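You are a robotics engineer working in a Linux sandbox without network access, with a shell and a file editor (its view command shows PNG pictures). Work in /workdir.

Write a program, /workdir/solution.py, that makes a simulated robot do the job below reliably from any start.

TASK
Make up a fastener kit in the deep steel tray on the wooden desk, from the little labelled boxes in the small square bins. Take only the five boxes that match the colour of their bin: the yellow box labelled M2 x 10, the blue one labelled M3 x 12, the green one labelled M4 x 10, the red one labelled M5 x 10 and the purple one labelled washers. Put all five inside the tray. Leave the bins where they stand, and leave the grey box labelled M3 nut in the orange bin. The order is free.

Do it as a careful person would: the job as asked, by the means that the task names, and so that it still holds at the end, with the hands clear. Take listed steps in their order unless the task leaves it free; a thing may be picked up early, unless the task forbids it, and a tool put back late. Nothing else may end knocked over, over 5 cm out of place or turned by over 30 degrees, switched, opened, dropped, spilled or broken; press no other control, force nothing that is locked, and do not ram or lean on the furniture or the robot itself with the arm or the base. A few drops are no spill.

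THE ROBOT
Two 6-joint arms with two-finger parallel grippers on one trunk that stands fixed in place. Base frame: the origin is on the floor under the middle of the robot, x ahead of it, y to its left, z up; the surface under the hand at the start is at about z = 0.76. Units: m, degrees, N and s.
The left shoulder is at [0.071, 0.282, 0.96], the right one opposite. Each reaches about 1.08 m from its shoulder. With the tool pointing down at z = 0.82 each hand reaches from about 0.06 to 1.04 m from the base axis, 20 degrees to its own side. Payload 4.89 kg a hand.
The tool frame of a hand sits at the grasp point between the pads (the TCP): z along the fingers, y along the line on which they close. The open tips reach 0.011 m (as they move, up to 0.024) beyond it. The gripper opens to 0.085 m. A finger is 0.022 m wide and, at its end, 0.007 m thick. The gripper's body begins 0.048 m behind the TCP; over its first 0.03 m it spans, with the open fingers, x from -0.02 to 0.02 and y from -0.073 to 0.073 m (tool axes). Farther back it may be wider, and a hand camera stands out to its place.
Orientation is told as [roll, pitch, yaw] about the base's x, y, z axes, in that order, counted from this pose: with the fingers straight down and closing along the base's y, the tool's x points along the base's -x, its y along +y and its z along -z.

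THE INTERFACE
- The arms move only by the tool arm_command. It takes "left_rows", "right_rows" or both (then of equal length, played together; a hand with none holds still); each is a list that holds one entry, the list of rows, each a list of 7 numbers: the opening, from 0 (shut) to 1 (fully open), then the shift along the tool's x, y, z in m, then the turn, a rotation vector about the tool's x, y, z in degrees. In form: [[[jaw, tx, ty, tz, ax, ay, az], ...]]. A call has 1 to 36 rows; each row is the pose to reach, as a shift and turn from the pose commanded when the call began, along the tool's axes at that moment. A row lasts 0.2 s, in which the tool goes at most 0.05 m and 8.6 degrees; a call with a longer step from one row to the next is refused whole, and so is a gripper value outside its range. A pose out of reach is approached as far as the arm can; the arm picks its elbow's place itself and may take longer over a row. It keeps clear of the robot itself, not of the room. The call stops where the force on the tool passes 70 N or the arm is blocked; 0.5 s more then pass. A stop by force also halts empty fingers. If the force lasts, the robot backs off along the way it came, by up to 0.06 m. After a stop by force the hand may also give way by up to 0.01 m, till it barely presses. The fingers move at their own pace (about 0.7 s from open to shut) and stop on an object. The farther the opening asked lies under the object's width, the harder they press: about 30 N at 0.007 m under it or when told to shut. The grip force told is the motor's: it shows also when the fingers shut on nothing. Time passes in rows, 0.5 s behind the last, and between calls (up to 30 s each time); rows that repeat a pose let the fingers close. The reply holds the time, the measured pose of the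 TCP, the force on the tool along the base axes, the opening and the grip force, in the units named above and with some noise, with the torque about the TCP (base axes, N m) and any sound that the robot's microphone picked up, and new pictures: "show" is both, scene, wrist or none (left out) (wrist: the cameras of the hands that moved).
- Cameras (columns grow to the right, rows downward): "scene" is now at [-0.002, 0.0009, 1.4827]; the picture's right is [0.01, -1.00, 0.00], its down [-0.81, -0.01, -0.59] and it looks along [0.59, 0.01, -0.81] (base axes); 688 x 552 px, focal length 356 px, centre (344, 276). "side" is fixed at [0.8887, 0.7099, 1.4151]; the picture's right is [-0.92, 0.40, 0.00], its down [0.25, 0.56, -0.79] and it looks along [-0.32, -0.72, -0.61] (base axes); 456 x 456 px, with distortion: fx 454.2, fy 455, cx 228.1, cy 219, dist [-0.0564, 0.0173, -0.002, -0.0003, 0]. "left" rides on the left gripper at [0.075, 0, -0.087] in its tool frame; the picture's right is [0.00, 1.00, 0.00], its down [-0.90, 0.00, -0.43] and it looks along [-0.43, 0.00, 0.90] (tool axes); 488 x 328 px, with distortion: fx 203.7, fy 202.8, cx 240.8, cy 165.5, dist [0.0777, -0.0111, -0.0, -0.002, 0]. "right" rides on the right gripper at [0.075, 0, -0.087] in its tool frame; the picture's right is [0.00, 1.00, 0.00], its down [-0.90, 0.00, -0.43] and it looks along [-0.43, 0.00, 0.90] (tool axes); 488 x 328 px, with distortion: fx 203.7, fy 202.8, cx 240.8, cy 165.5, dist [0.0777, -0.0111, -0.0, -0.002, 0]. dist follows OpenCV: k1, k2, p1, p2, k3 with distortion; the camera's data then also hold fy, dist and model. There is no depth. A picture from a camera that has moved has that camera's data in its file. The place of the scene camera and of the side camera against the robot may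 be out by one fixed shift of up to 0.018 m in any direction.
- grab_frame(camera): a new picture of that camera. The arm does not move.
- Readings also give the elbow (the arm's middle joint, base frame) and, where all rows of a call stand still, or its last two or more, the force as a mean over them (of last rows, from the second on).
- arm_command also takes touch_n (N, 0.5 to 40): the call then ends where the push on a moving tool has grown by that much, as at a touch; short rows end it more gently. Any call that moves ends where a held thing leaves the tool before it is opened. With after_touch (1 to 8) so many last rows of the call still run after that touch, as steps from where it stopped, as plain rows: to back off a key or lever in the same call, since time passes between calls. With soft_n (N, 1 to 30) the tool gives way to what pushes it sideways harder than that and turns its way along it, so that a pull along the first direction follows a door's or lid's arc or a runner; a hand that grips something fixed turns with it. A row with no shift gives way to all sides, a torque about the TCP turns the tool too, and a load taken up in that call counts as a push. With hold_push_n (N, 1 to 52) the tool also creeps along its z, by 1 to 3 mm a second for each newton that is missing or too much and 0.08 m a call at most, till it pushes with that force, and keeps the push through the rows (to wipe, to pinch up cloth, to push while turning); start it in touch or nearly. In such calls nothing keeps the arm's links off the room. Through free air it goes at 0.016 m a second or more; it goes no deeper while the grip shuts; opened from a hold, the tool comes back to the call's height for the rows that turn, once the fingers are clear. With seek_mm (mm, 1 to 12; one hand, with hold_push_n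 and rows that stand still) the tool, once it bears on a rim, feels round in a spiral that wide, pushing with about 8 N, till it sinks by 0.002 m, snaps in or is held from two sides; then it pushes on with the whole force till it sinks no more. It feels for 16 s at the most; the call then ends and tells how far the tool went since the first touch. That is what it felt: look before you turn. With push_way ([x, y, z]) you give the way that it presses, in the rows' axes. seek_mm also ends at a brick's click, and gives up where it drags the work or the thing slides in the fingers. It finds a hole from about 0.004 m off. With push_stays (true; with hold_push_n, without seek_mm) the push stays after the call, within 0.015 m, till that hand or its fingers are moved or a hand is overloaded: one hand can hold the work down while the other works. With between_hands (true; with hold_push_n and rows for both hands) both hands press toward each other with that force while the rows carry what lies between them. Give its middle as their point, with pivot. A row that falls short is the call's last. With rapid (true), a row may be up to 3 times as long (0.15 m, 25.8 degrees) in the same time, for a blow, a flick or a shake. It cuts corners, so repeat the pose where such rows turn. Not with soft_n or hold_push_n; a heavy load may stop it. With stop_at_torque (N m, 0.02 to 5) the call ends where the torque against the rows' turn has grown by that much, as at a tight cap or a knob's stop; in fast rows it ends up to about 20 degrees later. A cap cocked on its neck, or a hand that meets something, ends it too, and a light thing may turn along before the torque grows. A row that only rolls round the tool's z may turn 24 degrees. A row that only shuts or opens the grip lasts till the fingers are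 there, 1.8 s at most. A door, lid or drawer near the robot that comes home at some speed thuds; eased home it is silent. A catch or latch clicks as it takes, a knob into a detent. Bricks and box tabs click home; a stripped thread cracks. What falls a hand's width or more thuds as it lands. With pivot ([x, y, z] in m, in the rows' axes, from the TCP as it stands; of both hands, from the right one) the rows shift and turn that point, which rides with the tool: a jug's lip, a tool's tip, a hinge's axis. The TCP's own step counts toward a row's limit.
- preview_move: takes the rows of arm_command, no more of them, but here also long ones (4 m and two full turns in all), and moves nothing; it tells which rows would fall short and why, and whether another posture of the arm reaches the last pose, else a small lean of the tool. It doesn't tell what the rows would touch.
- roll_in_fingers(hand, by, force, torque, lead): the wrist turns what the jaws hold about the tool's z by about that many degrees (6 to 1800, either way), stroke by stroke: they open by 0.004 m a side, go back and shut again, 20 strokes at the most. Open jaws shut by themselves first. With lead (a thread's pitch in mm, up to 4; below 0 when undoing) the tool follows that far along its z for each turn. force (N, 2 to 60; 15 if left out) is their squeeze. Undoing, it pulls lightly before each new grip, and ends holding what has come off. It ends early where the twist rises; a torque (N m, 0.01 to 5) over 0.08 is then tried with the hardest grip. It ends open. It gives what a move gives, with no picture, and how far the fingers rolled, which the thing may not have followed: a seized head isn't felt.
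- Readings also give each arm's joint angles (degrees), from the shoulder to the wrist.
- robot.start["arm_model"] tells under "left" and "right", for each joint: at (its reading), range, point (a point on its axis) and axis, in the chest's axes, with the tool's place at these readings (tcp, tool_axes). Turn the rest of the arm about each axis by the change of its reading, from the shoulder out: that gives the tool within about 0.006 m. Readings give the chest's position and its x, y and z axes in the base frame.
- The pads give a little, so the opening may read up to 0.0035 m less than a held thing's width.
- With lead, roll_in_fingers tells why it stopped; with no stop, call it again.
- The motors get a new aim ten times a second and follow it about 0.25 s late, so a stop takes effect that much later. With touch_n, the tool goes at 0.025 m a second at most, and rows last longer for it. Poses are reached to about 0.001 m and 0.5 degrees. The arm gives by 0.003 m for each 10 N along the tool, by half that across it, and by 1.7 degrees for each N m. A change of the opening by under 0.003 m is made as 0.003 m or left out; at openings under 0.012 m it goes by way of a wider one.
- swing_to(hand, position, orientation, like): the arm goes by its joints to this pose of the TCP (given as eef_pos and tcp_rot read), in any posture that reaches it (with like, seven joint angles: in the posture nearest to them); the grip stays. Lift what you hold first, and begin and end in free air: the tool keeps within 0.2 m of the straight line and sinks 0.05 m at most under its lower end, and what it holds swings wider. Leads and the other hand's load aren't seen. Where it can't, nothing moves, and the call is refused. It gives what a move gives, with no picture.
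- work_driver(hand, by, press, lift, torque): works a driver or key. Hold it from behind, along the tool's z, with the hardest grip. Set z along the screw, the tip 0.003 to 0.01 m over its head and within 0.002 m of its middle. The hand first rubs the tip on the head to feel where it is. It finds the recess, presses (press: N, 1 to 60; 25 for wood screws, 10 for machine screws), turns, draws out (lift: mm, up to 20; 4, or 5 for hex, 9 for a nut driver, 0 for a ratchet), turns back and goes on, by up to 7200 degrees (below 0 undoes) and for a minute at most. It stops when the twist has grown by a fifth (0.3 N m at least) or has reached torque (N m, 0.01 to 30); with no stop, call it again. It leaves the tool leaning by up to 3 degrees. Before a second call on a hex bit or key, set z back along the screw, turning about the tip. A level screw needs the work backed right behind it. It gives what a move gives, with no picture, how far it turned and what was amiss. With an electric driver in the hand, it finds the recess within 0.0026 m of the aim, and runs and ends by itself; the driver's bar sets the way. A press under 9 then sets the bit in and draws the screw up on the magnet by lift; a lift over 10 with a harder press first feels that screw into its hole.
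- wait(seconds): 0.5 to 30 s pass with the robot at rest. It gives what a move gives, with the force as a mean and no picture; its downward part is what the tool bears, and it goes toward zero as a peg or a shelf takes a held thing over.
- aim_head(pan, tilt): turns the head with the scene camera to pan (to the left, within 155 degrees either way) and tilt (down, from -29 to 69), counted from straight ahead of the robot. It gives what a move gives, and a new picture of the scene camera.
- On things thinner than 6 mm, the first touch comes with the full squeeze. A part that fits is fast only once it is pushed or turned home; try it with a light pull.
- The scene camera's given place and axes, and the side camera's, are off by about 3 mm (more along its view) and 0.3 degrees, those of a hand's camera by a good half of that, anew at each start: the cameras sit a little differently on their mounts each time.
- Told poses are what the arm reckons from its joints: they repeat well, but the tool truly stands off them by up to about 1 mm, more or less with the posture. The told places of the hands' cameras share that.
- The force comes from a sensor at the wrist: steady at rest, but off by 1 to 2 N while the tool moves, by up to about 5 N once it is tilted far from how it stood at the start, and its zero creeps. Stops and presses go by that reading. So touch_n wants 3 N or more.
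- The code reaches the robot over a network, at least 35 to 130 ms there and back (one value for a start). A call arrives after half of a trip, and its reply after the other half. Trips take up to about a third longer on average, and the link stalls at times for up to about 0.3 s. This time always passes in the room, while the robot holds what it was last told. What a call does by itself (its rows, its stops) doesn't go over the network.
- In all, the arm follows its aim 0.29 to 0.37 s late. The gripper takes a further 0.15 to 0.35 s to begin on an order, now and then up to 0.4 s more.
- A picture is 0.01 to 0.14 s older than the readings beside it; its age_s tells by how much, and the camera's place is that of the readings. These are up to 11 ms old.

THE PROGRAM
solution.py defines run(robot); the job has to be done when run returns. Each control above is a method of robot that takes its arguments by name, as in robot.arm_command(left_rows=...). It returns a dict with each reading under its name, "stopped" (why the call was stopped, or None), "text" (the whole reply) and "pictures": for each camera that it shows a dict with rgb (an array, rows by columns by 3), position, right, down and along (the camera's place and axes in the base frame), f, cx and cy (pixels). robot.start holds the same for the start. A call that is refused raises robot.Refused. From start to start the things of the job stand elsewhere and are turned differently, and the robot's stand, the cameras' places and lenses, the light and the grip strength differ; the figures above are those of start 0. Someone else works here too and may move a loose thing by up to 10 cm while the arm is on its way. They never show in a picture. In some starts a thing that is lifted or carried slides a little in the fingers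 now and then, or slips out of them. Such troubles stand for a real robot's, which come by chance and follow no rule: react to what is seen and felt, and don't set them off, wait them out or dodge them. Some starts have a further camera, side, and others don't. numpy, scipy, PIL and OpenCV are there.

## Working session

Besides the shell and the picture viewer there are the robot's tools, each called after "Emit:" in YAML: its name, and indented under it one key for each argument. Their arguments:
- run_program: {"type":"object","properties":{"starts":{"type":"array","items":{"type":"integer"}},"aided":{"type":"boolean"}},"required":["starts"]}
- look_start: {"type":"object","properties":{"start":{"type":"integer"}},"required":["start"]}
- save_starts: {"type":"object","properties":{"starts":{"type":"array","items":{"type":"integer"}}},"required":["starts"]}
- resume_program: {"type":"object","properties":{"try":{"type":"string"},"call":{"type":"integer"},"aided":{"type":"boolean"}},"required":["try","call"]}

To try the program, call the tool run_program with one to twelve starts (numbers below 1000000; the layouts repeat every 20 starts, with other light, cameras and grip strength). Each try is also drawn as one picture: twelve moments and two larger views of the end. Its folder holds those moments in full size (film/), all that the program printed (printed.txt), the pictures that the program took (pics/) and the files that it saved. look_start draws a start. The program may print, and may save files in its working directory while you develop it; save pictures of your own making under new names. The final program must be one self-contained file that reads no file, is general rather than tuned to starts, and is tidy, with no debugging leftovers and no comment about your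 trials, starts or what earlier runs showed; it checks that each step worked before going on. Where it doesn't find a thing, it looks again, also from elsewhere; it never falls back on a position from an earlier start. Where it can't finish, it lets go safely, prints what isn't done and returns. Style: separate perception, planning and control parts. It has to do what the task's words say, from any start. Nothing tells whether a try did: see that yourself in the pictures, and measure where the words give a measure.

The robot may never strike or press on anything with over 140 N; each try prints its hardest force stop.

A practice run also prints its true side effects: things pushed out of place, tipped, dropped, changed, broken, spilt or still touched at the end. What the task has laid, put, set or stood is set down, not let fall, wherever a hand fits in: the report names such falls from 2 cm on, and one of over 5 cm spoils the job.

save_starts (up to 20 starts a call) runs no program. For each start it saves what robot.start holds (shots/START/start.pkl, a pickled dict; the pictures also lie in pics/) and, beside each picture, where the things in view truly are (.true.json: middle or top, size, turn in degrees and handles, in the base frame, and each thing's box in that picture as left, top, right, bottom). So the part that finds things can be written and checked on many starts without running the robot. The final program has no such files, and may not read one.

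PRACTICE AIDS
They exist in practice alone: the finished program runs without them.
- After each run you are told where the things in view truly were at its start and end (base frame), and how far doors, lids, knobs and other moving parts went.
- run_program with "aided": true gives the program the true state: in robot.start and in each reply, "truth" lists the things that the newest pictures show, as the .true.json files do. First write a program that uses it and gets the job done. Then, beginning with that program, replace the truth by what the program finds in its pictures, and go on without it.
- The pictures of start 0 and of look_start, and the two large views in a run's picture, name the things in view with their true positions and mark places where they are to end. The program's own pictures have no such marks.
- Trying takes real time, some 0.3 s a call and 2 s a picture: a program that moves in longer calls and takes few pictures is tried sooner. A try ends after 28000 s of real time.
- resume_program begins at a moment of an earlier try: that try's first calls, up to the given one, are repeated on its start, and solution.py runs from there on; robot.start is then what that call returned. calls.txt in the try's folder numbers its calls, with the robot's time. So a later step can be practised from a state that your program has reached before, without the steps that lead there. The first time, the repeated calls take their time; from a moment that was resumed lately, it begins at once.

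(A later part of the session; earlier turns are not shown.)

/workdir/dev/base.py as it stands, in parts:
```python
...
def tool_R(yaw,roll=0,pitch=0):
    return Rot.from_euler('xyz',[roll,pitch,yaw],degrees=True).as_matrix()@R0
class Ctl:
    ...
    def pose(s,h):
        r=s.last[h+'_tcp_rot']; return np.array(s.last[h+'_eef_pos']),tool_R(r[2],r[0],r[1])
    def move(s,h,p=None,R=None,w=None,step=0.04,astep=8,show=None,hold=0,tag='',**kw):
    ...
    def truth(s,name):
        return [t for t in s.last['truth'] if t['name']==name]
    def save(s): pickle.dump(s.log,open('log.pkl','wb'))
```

```bash
cd /workdir; ls runs/002_start0 runs/002_start0/pics | head -70; head -c 9000 runs/002_start0/printed.txt; cat runs/002_start0/calls.txt | head
```

```text
runs/002_start0:
calls.txt
film
film.png
log.pkl
pics
printed.txt
solution.py

runs/002_start0/pics:
000_left.json
000_left.png
000_right.json
000_right.png
000_scene.json
000_scene.png
000_side.json
000_side.png
001_left.json
001_left.png
002_left.json
002_left.png
003_left.json
003_left.png
005_left.json
005_left.png
005_scene.json
005_scene.png
006_left.json
006_left.png
006_scene.json
006_scene.png
007_left.json
007_left.png
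008_left.json
008_left.png
009_left.json
009_left.png
009_scene.json
009_scene.png
010_left.json
010_left.png
011_left.json
011_left.png
012_left.json
012_left.png
013_left.json
013_left.png
013_scene.json
013_scene.png
014_left.json
014_left.png
015_left.json
015_left.png
016_left.json
016_left.png
023_left.json
023_left.png
029_left.json
029_left.png
036_left.json
036_left.png
[{'name': 'screw box', 'centre': [0.68, 0.24, 0.776], 'size': [0.052, 0.038, 0.024], 'yaw': -90.0, 'tilt': 0, 'foot_top_z': [0.764, 0.788]}, {'name': 'ultrasonic tank', 'centre': [0.687, 0.081, 0.795], 'size': [0.17, 0.12, 0.07], 'yaw': 89.0, 'tilt': 0, 'foot_top_z': [0.76, 0.83]}]
y0_95 left t 1.7 goal [0.68 0.24 0.95] at [0.6796, 0.2396, 0.9499] [0.1, 0.0, 0.0] w 0.0853 gf 0.1 F [-0.2, 0.4, -0.2] stop None
y0_88 left t 2.9 goal [0.68 0.24 0.88] at [0.6802, 0.2399, 0.8802] [0.0, 0.0, 0.0] w 0.0853 gf 0.2 F [0.1, -0.2, -0.4] stop None
y90_88 left t 6.0 goal [0.68 0.24 0.88] at [0.6804, 0.2405, 0.8803] [0.0, 0.0, 90.0] w 0.0544 gf 0.0 F [0.1, -0.1, 0.1] stop None
y90_84 left t 7.2 goal [0.68 0.24 0.84] at [0.6796, 0.2394, 0.8392] [0.1, 0.0, 89.8] w 0.0544 gf 0.0 F [-0.5, 0.1, 0.4] stop None
y90_down left t 9.3 goal [0.68  0.24  0.793] at [0.6807, 0.2404, 0.8116] [-0.1, 0.0, 89.8] w 0.0536 gf 0.0 F [-0.2, -0.4, -1.0] stop stopped in row 2 (left hand): the force on the tool changed by as much as was asked; the commanded pose now lies on the row's line, as far along as the tool got
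time_s: 9.3
left_eef_pos: [0.6807, 0.2404, 0.8116]
left_tcp_rot: [-0.1, 0.0, 89.8]
left_wrist_force: [-0.2, -0.4, -1.0]
left_wrist_torque: [0.07, -0.03, -0.01]
left_width: 0.0536
left_gripper_force: 0.0
left_joint angles: [4.2, 33.9, 0.0, 97.4, 131.4, 90.0, 94.0]
left_elbow: [0.296, 0.3959, 1.3129]
right_eef_pos: [0.5932, -0.2252, 1.1229]
right_tcp_rot: [0.1, 0.1, -0.2]
right_wrist_force: [-0.1, 0.3, 0.0]
right_wrist_torque: [-0.06, -0.03, 0.01]
right_width: 0.0853
right_gripper_force: 0.1
right_joint angles: [6.4, 8.2, 0.0, 84.1, 92.1, 89.9, 6.5]
right_elbow: [0.119, -0.406, 1.381]
left joints allow a turn about the tool's z of: [270.0, -80.0]
chest position: [0.0, -0.0001, 0.96]
chest axes: [[1.0, 0.0, -0.0001], [0.0, 1.0, 0.0], [0.0001, 0.0, 1.0]]
head pan, tilt: [0.6, 53.8]
stopped in row 2 (left hand): the force on the tool changed by as much as was asked; the commanded pose now lies on the row's line, as far along as the tool got
grip left t 11.5 goal [0.6807 0.2404 0.8116] at [0.6803, 0.2403, 0.8124] [-0.1, 0.0, 90.2] w 0.0299 gf 0.0 F [0.3, -0.5, 0.1] stop None
time_s: 11.5
left_eef_pos: [0.6803, 0.2403, 0.8124]
left_tcp_rot: [-0.1, 0.0, 90.2]
left_wrist_force: [0.3, -0.5, 0.1]
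left_mean force: [0.04, -0.51, -0.07]
left_wrist_torque: [0.09, 0.04, -0.02]
left_width: 0.0299
left_gripper_force: 0.0
left_joint angles: [4.2, 33.9, 0.0, 97.4, 131.4, 90.0, 94.4]
left_elbow: [0.296, 0.3959, 1.3129]
right_eef_pos: [0.5931, -0.2253, 1.123]
right_tcp_rot: [0.1, 0.1, -0.2]
right_wrist_force: [-0.3, 0.1, 0.0]
right_mean force: [-0.34, 0.14, 0.14]
right_wrist_torque: [-0.03, -0.05, 0.02]
right_width: 0.0853
right_gripper_force: 0.0
right_joint angles: [6.4, 8.2, 0.0, 84.1, 92.1, 89.9, 6.5]
right_elbow: [0.119, -0.406, 1.381]
left joints allow a turn about the tool's z of: [270.0, -80.0]
chest position: [-0.0001, -0.0001, 0.96]
chest axes: [[1.0, 0.0, 0.0], [0.0, 1.0, 0.0], [0.0, 0.0, 1.0]]
head pan, tilt: [0.6, 53.8]
lift left t 12.6 goal [0.68 0.24 0.89] at [0.6796, 0.24, 0.8908] [-0.1, 0.0, 89.8] w 0.0299 gf 0.0 F [-0.3, 0.0, -0.1] stop None
tray95 left t 16.0 goal [0.737 0.081 0.95 ] at [0.7372, 0.0807, 0.9497] [0.0, -0.1, 0.1] w 0.0299 gf 0.0 F [-0.2, 0.5, -0.1] stop None
tray90 left t 17.2 goal [0.687 0.081 0.9  ] at [0.6873, 0.0811, 0.9001] [0.0, -0.1, 0.2] w 0.0299 gf 0.0 F [0.3, 0.1, 0.4] stop None
tray86 left t 18.4 goal [0.687 0.081 0.86 ] at [0.6872, 0.0809, 0.86] [0.0, 0.6, -0.9] w 0.0299 gf 0.1 F [0.0, 0.0, 0.5] stop None
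tray81 left t 19.5 goal [0.687 0.081 0.81 ] at [0.6869, 0.0809, 0.8095] [0.0, -0.2, -1.4] w 0.0299 gf 0.0 F [-0.5, 0.3, 0.2] stop None
traydown left t 22.1 goal [0.687 0.081 0.78 ] at [0.6872, 0.0809, 0.7875] [0.0, -0.2, -0.8] w 0.0299 gf 0.1 F [0.3, -0.4, 1.5] stop stopped in row 10 (left hand): the force on the tool changed by as much as was asked; the commanded pose now lies on the row's line, as far along as the tool got
time_s: 22.1
left_eef_pos: [0.6872, 0.0809, 0.7875]
left_tcp_rot: [0.0, -0.2, -0.8]
left_wrist_force: [0.3, -0.4, 1.5]
left_wrist_torque: [0.06, 0.02, 0.0]
left_width: 0.0299
left_gripper_force: 0.1
left_joint angles: [17.6, 43.1, 0.0, 84.8, 128.2, 90.1, 16.7]
left_elbow: [0.3349, 0.326, 1.27]
right_eef_pos: [0.5931, -0.2253, 1.123]
right_tcp_rot: [0.1, 0.1, -0.2]
right_wrist_force: [-0.8, 0.3, 0.0]
right_wrist_torque: [-0.05, -0.13, 0.01]
right_width: 0.0853
right_gripper_force: 0.0
right_joint angles: [6.4, 8.1, 0.0, 84.1, 92.1, 89.9, 6.5]
right_elbow: [0.119, -0.406, 1.381]
left joints allow a turn about the tool's z of: [190.0, -150.0]
chest position: [-0.0001, -0.0001, 0.96]
chest axes: [[1.0, 0.0, 0.0], [0.0, 1.0, 0.0], [0.0, 0.0, 1.0]]
head pan, tilt: [0.6, 53.8]
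stopped in row 10 (left hand): the force on the tool changed by as much as was asked; the commanded pose now lies on the row's line, as far along as the tool got
[{'name': 'screw box', 'centre': [0.68, 0.242, 0.776], 'size': [0.052, 0.038, 0.024], 'yaw': -90.0, 'tilt': 0, 'foot_top_z': [0.764, 0.788]}, {'name': 'screw box', 'centre': [0.82, 0.24, 0.776], 'size': [0.052, 0.038, 0.024], 'yaw': -90.0, 'tilt': 0, 'foot_top_z': [0.764, 0.788]}, {'name': 'screw box', 'centre': [0.68, -0.14, 0.776], 'size': [0.052, 0.038, 0.024], 'yaw': -90.0, 'tilt': 0, 'foot_top_z': [0.764, 0.788]}, {'name': 'screw box', 'centre': [0.68, -0.28, 0.776], 'size': [0.052, 0.038, 0.024], 'yaw': -90.0, 'tilt': 0, 'foot_top_z': [0.764, 0.788]}] [{'name': 'ultrasonic tank', 'centre': [0.687, 0.081, 0.795], 'size': [0.17, 0.12, 0.07], 'yaw': 89.0, 'tilt': 0, 'foot_top_z': [0.76, 0.83]}]
open left t 24.1 goal [0.6872 0.0809 0.7875] at [0.6872, 0.0809, 0.7875] [0.0, -0.2, -0.8] w 0.0461 gf 0.0 F [0.0, -0.4, 0.5] stop None
up left t 25.4 goal [0.687 0.081 0.9  ] at [0.6869, 0.0822, 0.8999] [0.0, -0.3, -0.8] w 0.0461 gf 0.1 F [-0.4, 0.1, -0.9] stop None
[{'name': 'screw box', 'centre': [0.68, 0.242, 0.776], 'size': [0.052, 0.038, 0.024], 'yaw': -90.0, 'tilt': 0, 'foot_top_z': [0.764, 0.788]}, {'name': 'screw box', 'centre': [0.82, 0.24, 0.776], 'size': [0.052, 0.038, 0.024], 'yaw': -90.0, 'tilt': 0, 'foot_top_z': [0.764, 0.788]}, {'name': 'screw box', 'centre': [0.68, -0.14, 0.776], 'size': [0.052, 0.038, 0.024], 'yaw': -90.0, 'tilt': 0, 'foot_top_z': [0.764, 0.788]}, {'name': 'screw box', 'centre': [0.68, -0.28, 0.776], 'size': [0.052, 0.038, 0.024], 'yaw': -90.0, 'tilt': 0, 'foot_top_z': [0.764, 0.788]}] [{'name': 'ultrasonic tank', 'centre': [0.687, 0.081, 0.795], 'size': [0.17, 0.12, 0.07], 'yaw': 89.0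, 'tilt': 0, 'foot_top_z': [0.76, 0.83]}]
up2 left t 27.0 goal [0.707 0.081 0.92 ] at [0.707, 0.0801, 0.9202] [0.0, -0.3, -0.8] w 0.085 gf 0.0 F [-0.5, -0.2, -0.4] stop None
 left t 28.1 goal [0.727  0.0803 0.88  ] at [0.7264, 0.08, 0.8795] [0.0, 0.2, -0.9] w 0.0461 gf 0.0 F [-0.4, 0.1, 0.9] stop None
 left t 32.2 goal [0.727  0.0803 0.796 ] at [0.7275, 0.0801, 0.7961] [0.0, 0.2, -0.9] w 0.0461 gf 0.0 F [0.2, -0.4, 0.5] stop None
probe left t 35.3 goal [0.7262 0.0353 0.796 ] at [0.7261, 0.0359, 0.7966] [-0.1, 0.2, -0.9] w 0.0461 gf 0.0 F [-0.4, 0.7, 0.7] stop None
 left t 37.0 goal [0.727  0.0803 0.796 ] at [0.7267, 0.0802, 0.7957] [-0.1, 0.1, -0.9] w 0.0461 gf 0.1 F [-0.3, -0.2, -0.1] stop None
after probe left t 38.4 goal [0.727  0.0803 0.9   ] at [0.7275, 0.0801, 0.8999] [0.0, 0.1, -0.9] w 0.0461 gf 0.0 F [0.4, 0.0, -0.6] stop None
PROBE 0.046 0.796 {'name': 'ultrasonic tank', 'centre': [0.687, 0.081, 0.795], 'size': [0.17, 0.12, 0.07], 'yaw': 89.0, 'tilt': 0, 'foot_top_z': [0.76, 0.83]} {'name': 'ultrasonic tank', 'centre': [0.689, 0.063, 0.795], 'size': [0.17, 0.12, 0.07], 'yaw': 87.0, 'tilt': 0, 'foot_top_z': [0.76, 0.83]} rel -0.02644838825991498 -0.03756730970475252
 left t 40.0 goal [0.7289 0.0609 0.88  ] at [0.7288, 0.0613, 0.8804] [-0.1, 0.1, -3.3] w 0.0382 gf 0.0 F [-0.3, 0.9, -0.1] stop None
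 left t 44.0 goal [0.7289 0.0609 0.796 ] at [0.7295, 0.0608, 0.7958] [-0.1, 0.1, -3.3] w 0.0382 gf 0.1 F [-0.3, 0.5, 0.0] stop None
probe left t 47.2 goal [0.7266 0.016  0.796 ] at [0.7264, 0.0158, 0.7963] [-0.2, 0.2, -3.4] w 0.0382 gf 0.0 F [0.6, 1.6, 0.5] stop None
 left t 48.9 goal [0.7289 0.0609 0.796 ] at [0.7293, 0.0613, 0.7963] [-0.1, 0.1, -3.3] w 0.0382 gf 0.0 F [-0.7, 0.3, 0.2] stop None
after probe left t 50.3 goal [0.7289 0.0609 0.9   ] at [0.7284, 0.0602, 0.8997] [-0.1, 0.1, -3.3] w 0.0382 gf 0.0 F [-0.3, 0.5, -0.9] stop None
PROBE 0.038 0.796 {'name': 'ultrasonic tank', 'centre': [0.689, 0.063, 0.795], 'size': [0.17, 0.12, 0.07], 'yaw': 87.0, 'tilt': 0, 'foot_top_z': [0.76, 0.83]} {'name': 'ultrasonic tank', 'centre': [0.69, 0.047, 0.795], 'size': [0.17, 0.12, 0.07], 'yaw': 85.0, 'tilt': 0, 'foot_top_z': [0.76, 0.83]} rel -0.029252212677099536 -0.03798299689984644
 left t 51.2 goal [0.7298 0.0435 0.88  ] at [0.7302, 0.0443, 0.8798] [0.0, 0.2, -4.8] w 0.0382 gf 0.0 F [-0.5, 0.2, 0.0] stop None
 left t 54.8 goal [0.7298 0.0435 0.81  ] at [0.7299, 0.0438, 0.8104] [0.01 1.7 s arm_command
2 2.9 s arm_command
3 6.0 s arm_command
4 7.2 s arm_command
5 9.3 s arm_command
6 11.5 s arm_command
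7 12.6 s arm_command
8 16.0 s arm_command
9 17.2 s arm_command
10 18.4 s arm_command
```

View /workdir/runs/002_start0/film.png

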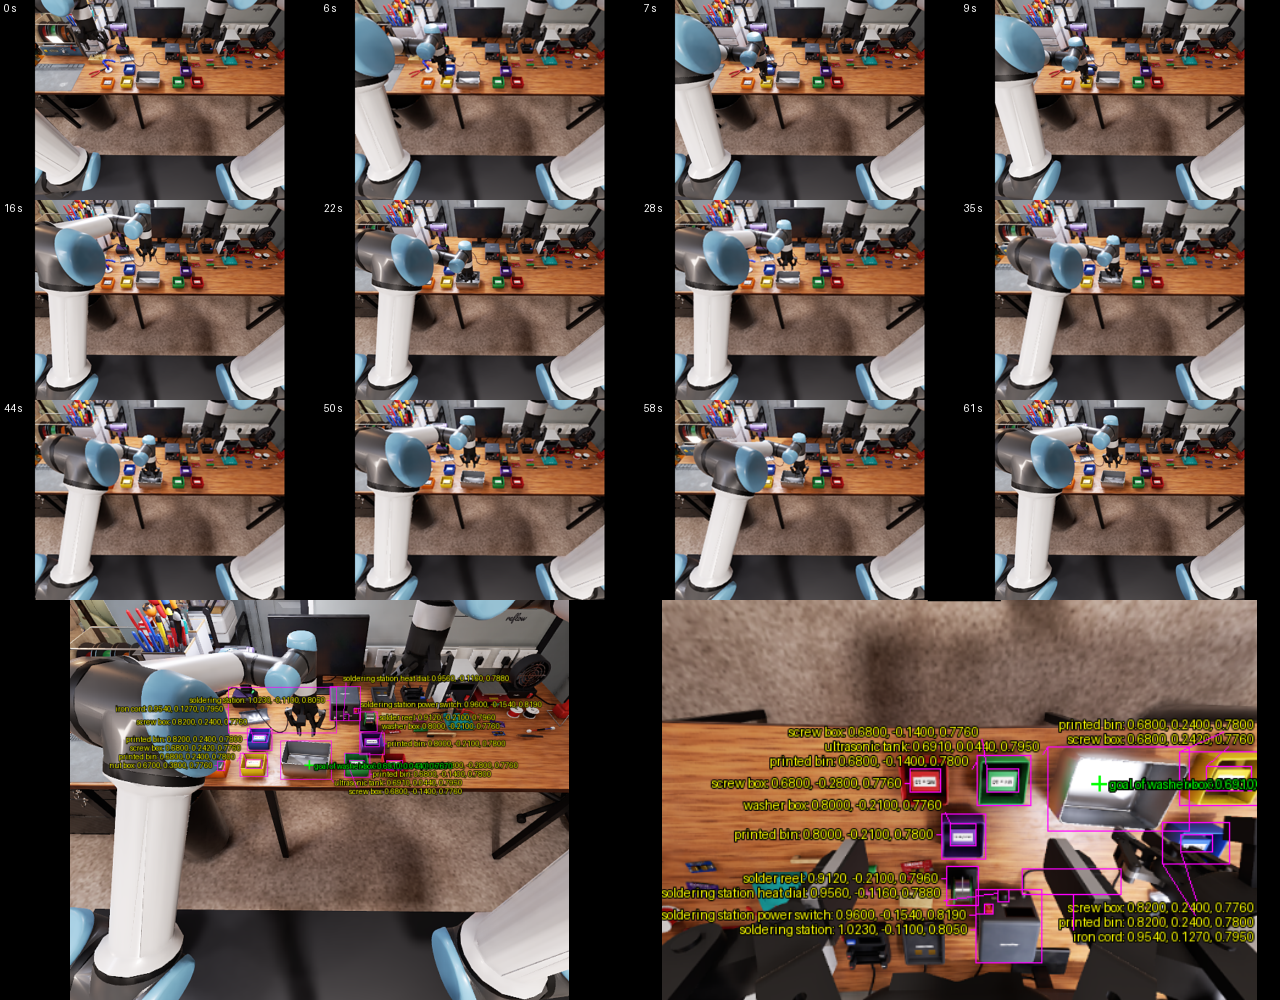

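```bash
cd /workdir; cat > dev/mont.py <<'EOF'
import sys,cv2,numpy as np,os
out=sys.argv[1]; cols=int(sys.argv[2]); sc=float(sys.argv[3]); fs=sys.argv[4:]
ims=[]
for f in fs:
    im=cv2.imread(f); 
    im=cv2.resize(im,(int(488*sc),int(328*sc)),interpolation=cv2.INTER_CUBIC if sc>1 else cv2.INTER_AREA)
    cv2.putText(im,'/'.join(f.split('/')[-3::2]) ,(3,14),0,0.45,(0,255,255),1); ims.append(im)
while len(ims)%cols: ims.append(ims[0]*0)
cv2.imwrite(out,np.vstack([np.hstack(ims[i:i+cols]) for i in range(0,len(ims),cols)]))
EOF
P=runs/002_start0/pics; python3 dev/mont.py pics/m.png 2 1.6 $P/001_left.png $P/002_left.png $P/003_left.png $P/005_left.png $P/006_left.png $P/007_left.png;  python3 dev/mont.py pics/m2.png 2 1.6 $P/009_left.png $P/010_left.png $P/011_left.png $P/012_left.png $P/013_left.png $P/016_left.png; cat runs/002_start0/calls.txt | tail -30
```

```text
1 1.7 s arm_command
2 2.9 s arm_command
3 6.0 s arm_command
4 7.2 s arm_command
5 9.3 s arm_command
6 11.5 s arm_command
7 12.6 s arm_command
8 16.0 s arm_command
9 17.2 s arm_command
10 18.4 s arm_command
11 19.5 s arm_command
12 22.1 s arm_command
13 24.1 s arm_command
14 25.4 s arm_command
15 27.0 s arm_command
16 28.1 s arm_command
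17 32.2 s arm_command
18 35.3 s arm_command
19 37.0 s arm_command
20 38.4 s arm_command
21 40.0 s arm_command
22 44.0 s arm_command
23 47.2 s arm_command
24 48.9 s arm_command
25 50.3 s arm_command
26 51.2 s arm_command
27 54.8 s arm_command
28 57.9 s arm_command
29 59.6 s arm_command
30 61.0 s arm_command
```

View /workdir/pics/m.png

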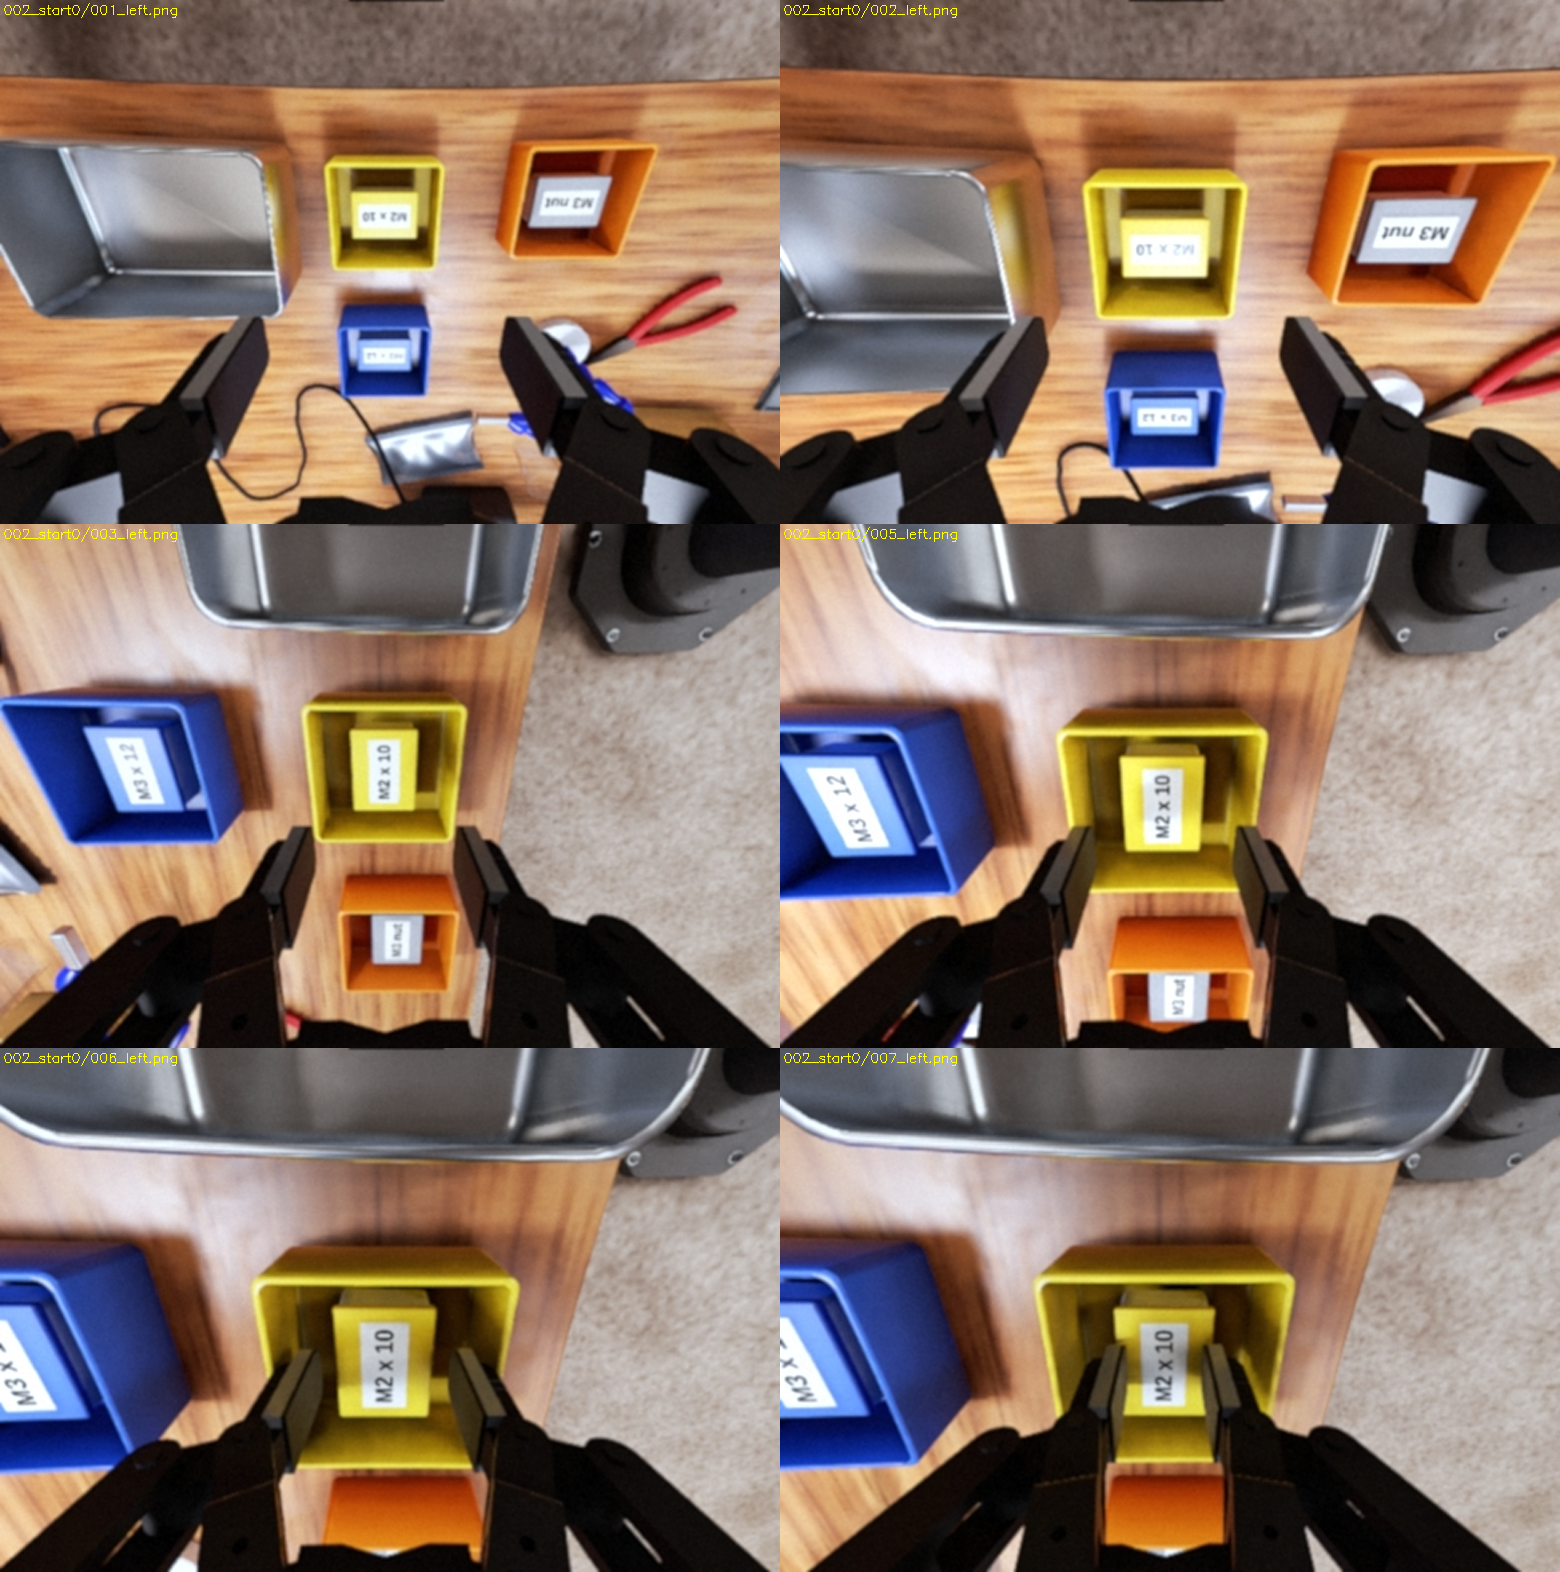

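View /workdir/pics/m2.png

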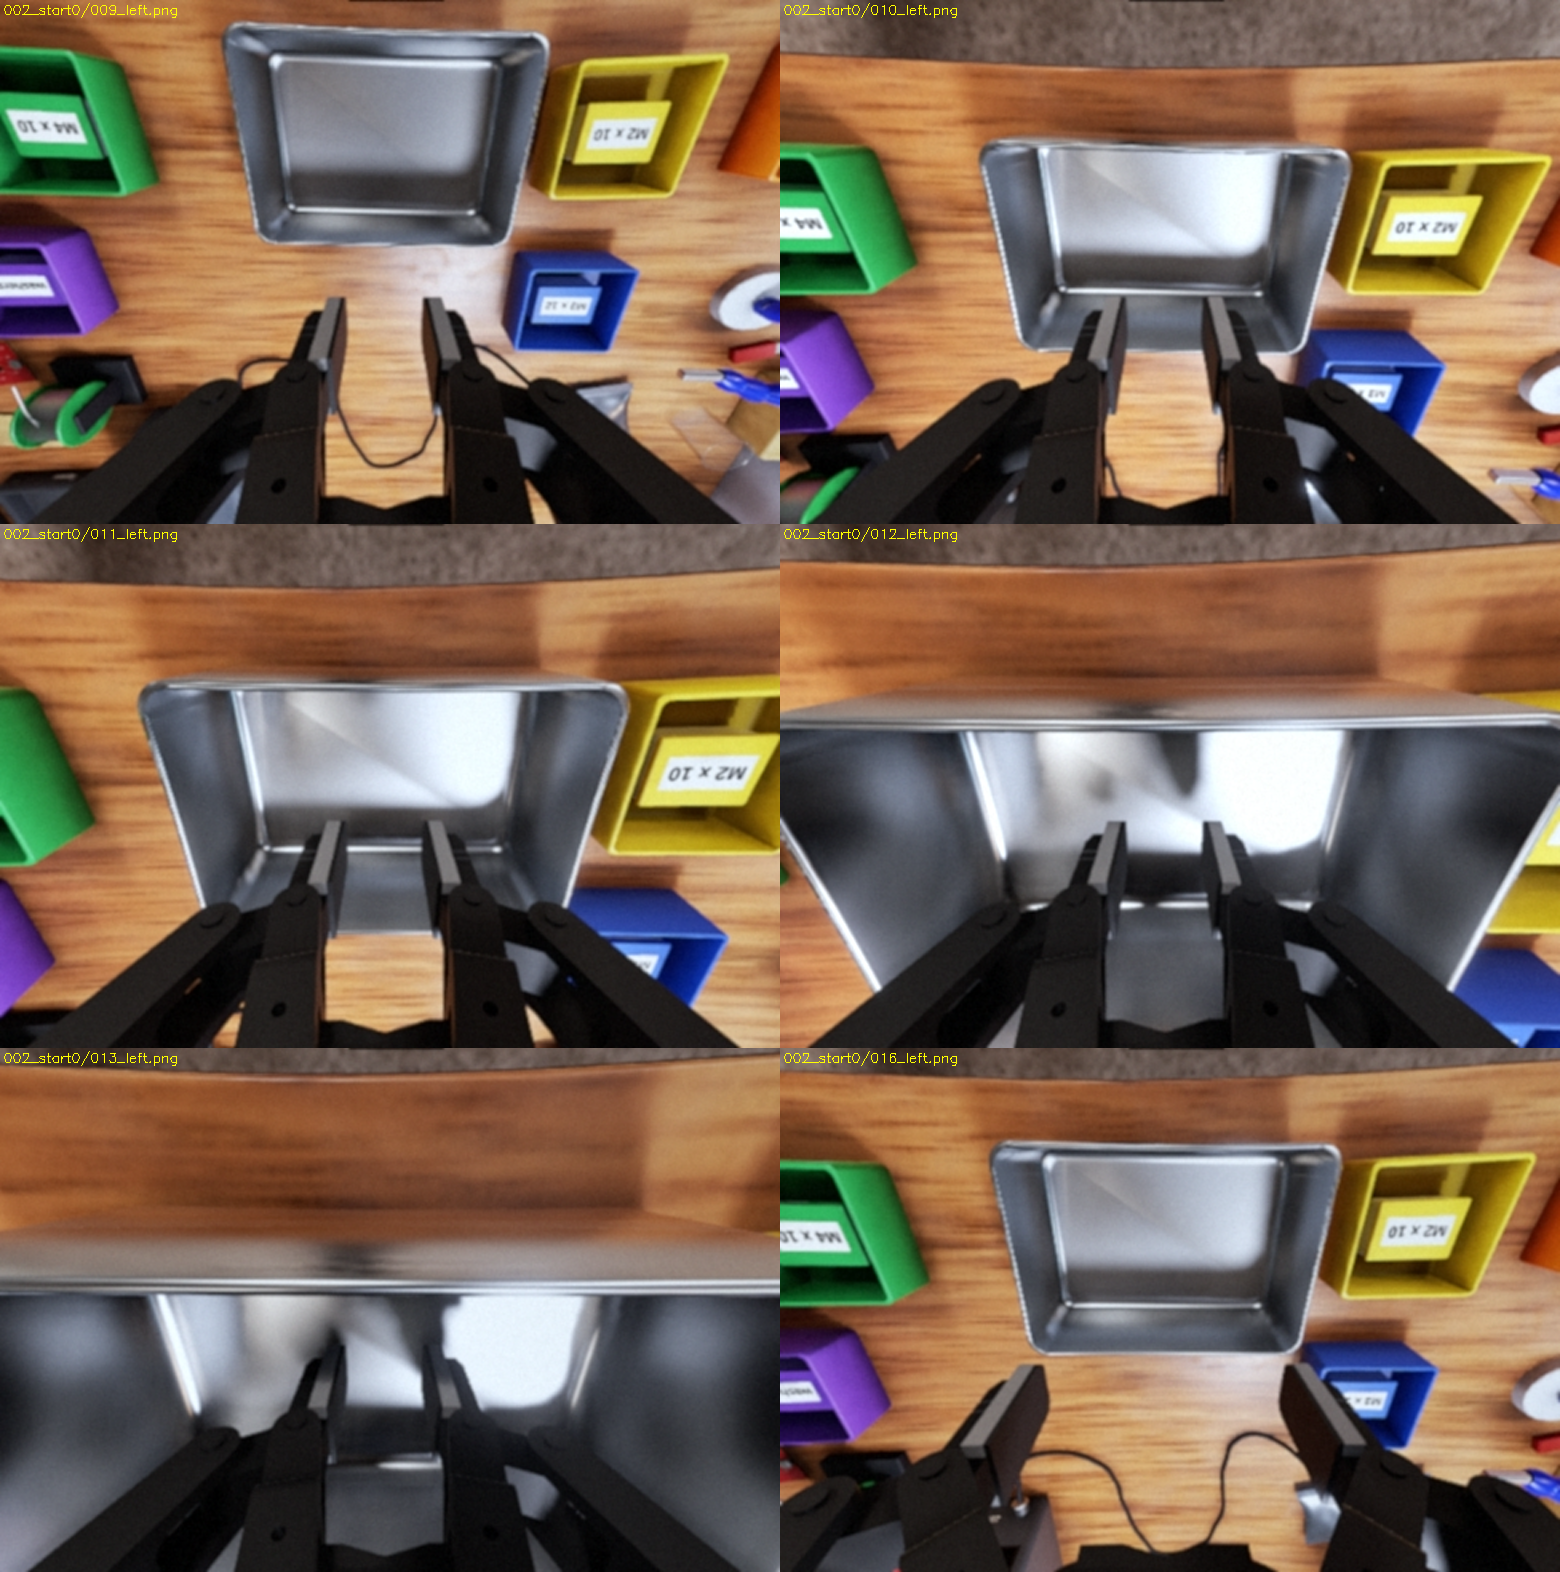

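```bash
cd /workdir; cat dev/base.py > solution.py; cat >> solution.py <<'EOF'
def run(robot):
    c=Ctl(robot)
    T=np.array(c.truth('ultrasonic tank')[0]['centre']); ty=c.truth('ultrasonic tank')[0]['yaw']
    B=np.array([0.68,0.24,0.776])
    h='left'
    def near(name,p): return min(c.truth(name),key=lambda t:np.linalg.norm(np.array(t['centre'])-p))
    c.move(h,[B[0],B[1],0.88],tool_R(90),w=0.044)
    c.move(h,[B[0],B[1],0.83],tool_R(90))
    L=c.move(h,[B[0],B[1],0.792],tool_R(90),show='wrist',tag='y90_down',touch_n=5)
    print(near('printed bin',B),near('screw box',B))
    c.move(h,w=0.0,hold=3,show='wrist',tag='grip')
    print(c.last['text'])
    c.move(h,[B[0],B[1],0.89],tool_R(90),show='wrist',tag='lift')
    print(near('printed bin',B),near('screw box',B+[0,0,0.1]))
    c.move(h,[T[0]+0.05,T[1],0.95],tool_R(0),show='wrist',tag='tray95')
    c.move(h,[T[0],T[1],0.90],tool_R(0),show='wrist',tag='tray90')
    u=np.array([math.cos(math.radians(ty)),math.sin(math.radians(ty)),0]); v=np.array([-u[1],u[0],0])
    th=18
    R=Rot.from_rotvec(-v*th,degrees=True).as_matrix()@tool_R(ty-90)
    bottom=np.array([T[0],T[1],0.764+0.019*math.sin(math.radians(th))])+u*0.053+v*0.027
    P=bottom-R[:,2]*0.028
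    c.move(h,P+[0,0,0.085],R,show='wrist',tag='above slot')
    c.move(h,P+[0,0,-0.005],R,touch_n=4,show='wrist',tag='down slot')
    print(P,near('screw box',T),c.truth('ultrasonic tank'))
    c.move(h,w=0.043,hold=3,show='wrist',tag='open')
    print(P,near('screw box',T),c.truth('ultrasonic tank'))
    c.move(h,c.pose(h)[0]-R[:,2]*0.04,step=0.01,show='wrist',tag='back')
    c.move(h,[T[0]+0.04,T[1],0.93],tool_R(0),show='wrist',tag='up')
    print(P,near('screw box',T),c.truth('ultrasonic tank'))
    for w in (0.064,0.060,0.056,0.052,0.049,0.046,0.043,0.040):
        b=np.array(near('printed bin',B)['centre'])
        c.move(h,[b[0],b[1],0.86],tool_R(90),w=w,hold=2) if w==0.064 else None
        c.move(h,[b[0],b[1],0.826],tool_R(90),w=w,hold=3)
        c.move(h,[b[0],b[1],0.78],tool_R(90),touch_n=5,step=0.003,tag='PROFILE %.3f'%w)
        c.move(h,[b[0],b[1],0.826],tool_R(90),show='wrist')
        print(near('printed bin',B))
    c.move(h,[b[0],b[1],0.9],tool_R(90),w=0.0,hold=3)
    for d in (-v,-u,v):
        t=c.truth('ultrasonic tank')[0]; T=np.array(t['centre']); ty=t['yaw']
        base=np.array([T[0],T[1],0])
        if d is v: base=base-u*0.02
        yaw=ty-90 if abs(d@u)<0.5 else ty
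        c.move(h,base+[0,0,0.9],tool_R(yaw))
        c.move(h,base+[0,0,0.835])
        L=0.08 if abs(d@u)>0.5 else 0.055
        c.move(h,base+[0,0,0.835]+d*L,touch_n=8,step=0.004,tag='probe')
        p=c.pose(h)[0]
        c.move(h,base+[0,0,0.835],step=0.02)
        c.move(h,base+[0,0,0.9],show='wrist',tag='after probe')
        t2=c.truth('ultrasonic tank')[0]
        print('PROBE',t,t2,'rel',(p-np.array(t2['centre']))@u,(p-np.array(t2['centre']))@v)
    c.save()
EOF
```

```text
(no output)
```

Emit:
run_program:
  starts: [0]
  aided: true

```text
start 0: the program ran to its end; ended at 107 s after 53 calls; force stops 0; side effects: none; picture: runs/003_start0/film.png
truly, at the start (base frame, m): screw box middle [0.68, 0.24, 0.776], turned -90.0 degrees; ultrasonic tank middle [0.687, 0.081, 0.795], turned 89.0 degrees; screw box middle [0.82, 0.24, 0.776], turned -90.0 degrees; screw box middle [0.68, -0.14, 0.776], turned -90.0 degrees; screw box middle [0.68, -0.28, 0.776], turned -90.0 degrees; washer box middle [0.8, -0.21, 0.776], turned -90.0 degrees; nut box middle [0.67, 0.38, 0.776], turned -90.0 degrees; printed bin middle [0.67, 0.38, 0.78], turned -90.0 degrees; printed bin middle [0.68, 0.24, 0.78], turned -90.0 degrees; printed bin middle [0.68, -0.28, 0.78], turned -90.0 degrees; printed bin middle [0.68, -0.14, 0.78], turned -90.0 degrees; gooseneck holder middle [0.843, 0.389, 0.801], turned -90.0 degrees; printed bin middle [0.82, 0.24, 0.78], turned -90.0 degrees; soldering iron middle [0.941, 0.463, 0.869], turned -6.0 degrees; needle-nose pliers middle [0.806, 0.498, 0.765], turned -140.0 degrees; printed bin middle [0.8, -0.21, 0.78], turned -90.0 degrees
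truly, at the end (base frame, m): screw box middle [0.66, 0.119, 0.776], turned 178.0 degrees; ultrasonic tank middle [0.687, 0.069, 0.795], turned 88.0 degrees; screw box middle [0.82, 0.24, 0.776], turned -90.0 degrees; screw box middle [0.68, -0.14, 0.776], turned -90.0 degrees; screw box middle [0.68, -0.28, 0.776], turned -90.0 degrees; washer box middle [0.8, -0.21, 0.776], turned -90.0 degrees; nut box middle [0.67, 0.38, 0.776], turned -90.0 degrees; printed bin middle [0.68, -0.14, 0.78], turned -90.0 degrees; printed bin middle [0.681, 0.241, 0.78], turned -90.0 degrees; printed bin middle [0.82, 0.24, 0.78], turned -90.0 degrees; iron cord middle [0.954, 0.127, 0.795]; printed bin middle [0.8, -0.21, 0.78], turned -90.0 degrees; soldering station heat dial middle [0.956, -0.116, 0.788], turned to 0.0 degrees (shut 0.0, open 180.0); soldering station power switch middle [0.96, -0.154, 0.819], turned to -12.0 degrees (shut -12.0, open 12.0); printed bin middle [0.67, 0.38, 0.78], turned -90.0 degrees; printed bin middle [0.68, -0.28, 0.78], turned -90.0 degrees
truly, parts that move: soldering station heat dial turns from 0 (shut) to 180 (open) degrees: 0 at the start, 0 to 0 on the way, 0 at the end; soldering station power switch turns from -12 (shut) to 12 (open) degrees: -12 at the start, -12 to -12 on the way, -12 at the end
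] w 0.0 gf 24.2 F [0.5, 0.2, -0.2] stop None
after probe left t 84.4 goal [0.687 0.081 0.9  ] at [0.6875, 0.0807, 0.8999] [0.2, 0.1, -0.7] w 0.0 gf 23.6 F [0.1, -0.4, -0.4] stop None
PROBE {'name': 'ultrasonic tank', 'centre': [0.687, 0.081, 0.795], 'size': [0.17, 0.12, 0.07], 'yaw': 89.0, 'tilt': 0, 'foot_top_z': [0.76, 0.83]} {'name': 'ultrasonic tank', 'centre': [0.696, 0.08, 0.795], 'size': [0.17, 0.12, 0.07], 'yaw': 90.0, 'tilt': 0, 'foot_top_z': [0.76, 0.83]} rel 0.00031684877368667744 -0.04680159833653782
 left t 87.6 goal [0.696 0.08  0.9  ] at [0.6963, 0.0799, 0.9005] [0.0, 0.0, 89.9] w 0.0 gf 24.3 F [-0.5, -0.1, -0.3] stop None
 left t 88.7 goal [0.696 0.08  0.835] at [0.6957, 0.0802, 0.8349] [0.0, 0.0, 89.8] w 0.0 gf 25.0 F [0.2, 0.1, 0.9] stop None
probe left t 93.6 goal [0.6946 0.     0.835 ] at [0.6946, -0.0008, 0.8349] [0.0, 0.0, 89.8] w 0.0 gf 23.7 F [-0.3, 0.3, -0.4] stop None
 left t 95.3 goal [0.696 0.08  0.835] at [0.6959, 0.0802, 0.8346] [0.0, 0.1, 89.8] w 0.0 gf 24.3 F [-0.2, -0.9, -0.3] stop None
after probe left t 96.5 goal [0.696 0.08  0.9  ] at [0.6956, 0.0801, 0.9001] [0.0, 0.0, 89.8] w 0.0 gf 24.2 F [-0.1, 0.0, -0.3] stop None
PROBE {'name': 'ultrasonic tank', 'centre': [0.696, 0.08, 0.795], 'size': [0.17, 0.12, 0.07], 'yaw': 90.0, 'tilt': 0, 'foot_top_z': [0.76, 0.83]} {'name': 'ultrasonic tank', 'centre': [0.696, 0.07, 0.795], 'size': [0.17, 0.12, 0.07], 'yaw': 90.0, 'tilt': 0, 'foot_top_z': [0.76, 0.83]} rel -0.0708136501860847 0.00016415639745922576
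 left t 99.6 goal [0.6957 0.05   0.9   ] at [0.6964, 0.0501, 0.8999] [0.1, 0.0, 0.2] w 0.0 gf 24.4 F [-0.1, 0.6, 0.0] stop None
 left t 100.8 goal [0.6957 0.05   0.835 ] at [0.6956, 0.0495, 0.8349] [0.1, 0.0, 0.3] w 0.0 gf 24.7 F [-0.1, 0.0, 0.5] stop None
probe left t 104.3 goal [0.6407 0.051  0.835 ] at [0.6406, 0.051, 0.8357] [0.1, -0.1, 0.3] w 0.0 gf 23.8 F [1.0, 0.1, -0.5] stop None
 left t 105.6 goal [0.6957 0.05   0.835 ] at [0.695, 0.0502, 0.835] [0.1, 0.1, 0.3] w 0.0 gf 24.1 F [-0.2, 0.1, -0.3] stop None
after probe left t 106.8 goal [0.6957 0.05   0.9   ] at [0.6958, 0.0505, 0.8993] [0.1, -0.1, 0.3] w 0.0 gf 24.5 F [-0.2, 0.6, -0.9] stop None
PROBE {'name': 'ultrasonic tank', 'centre': [0.696, 0.07, 0.795], 'size': [0.17, 0.12, 0.07], 'yaw': 90.0, 'tilt': 0, 'foot_top_z': [0.76, 0.83]} {'name': 'ultrasonic tank', 'centre': [0.687, 0.069, 0.795], 'size': [0.17, 0.12, 0.07], 'yaw': 88.0, 'tilt': 0, 'foot_top_z': [0.76, 0.83]} rel -0.018807050171505014 0.04607878973938556
```

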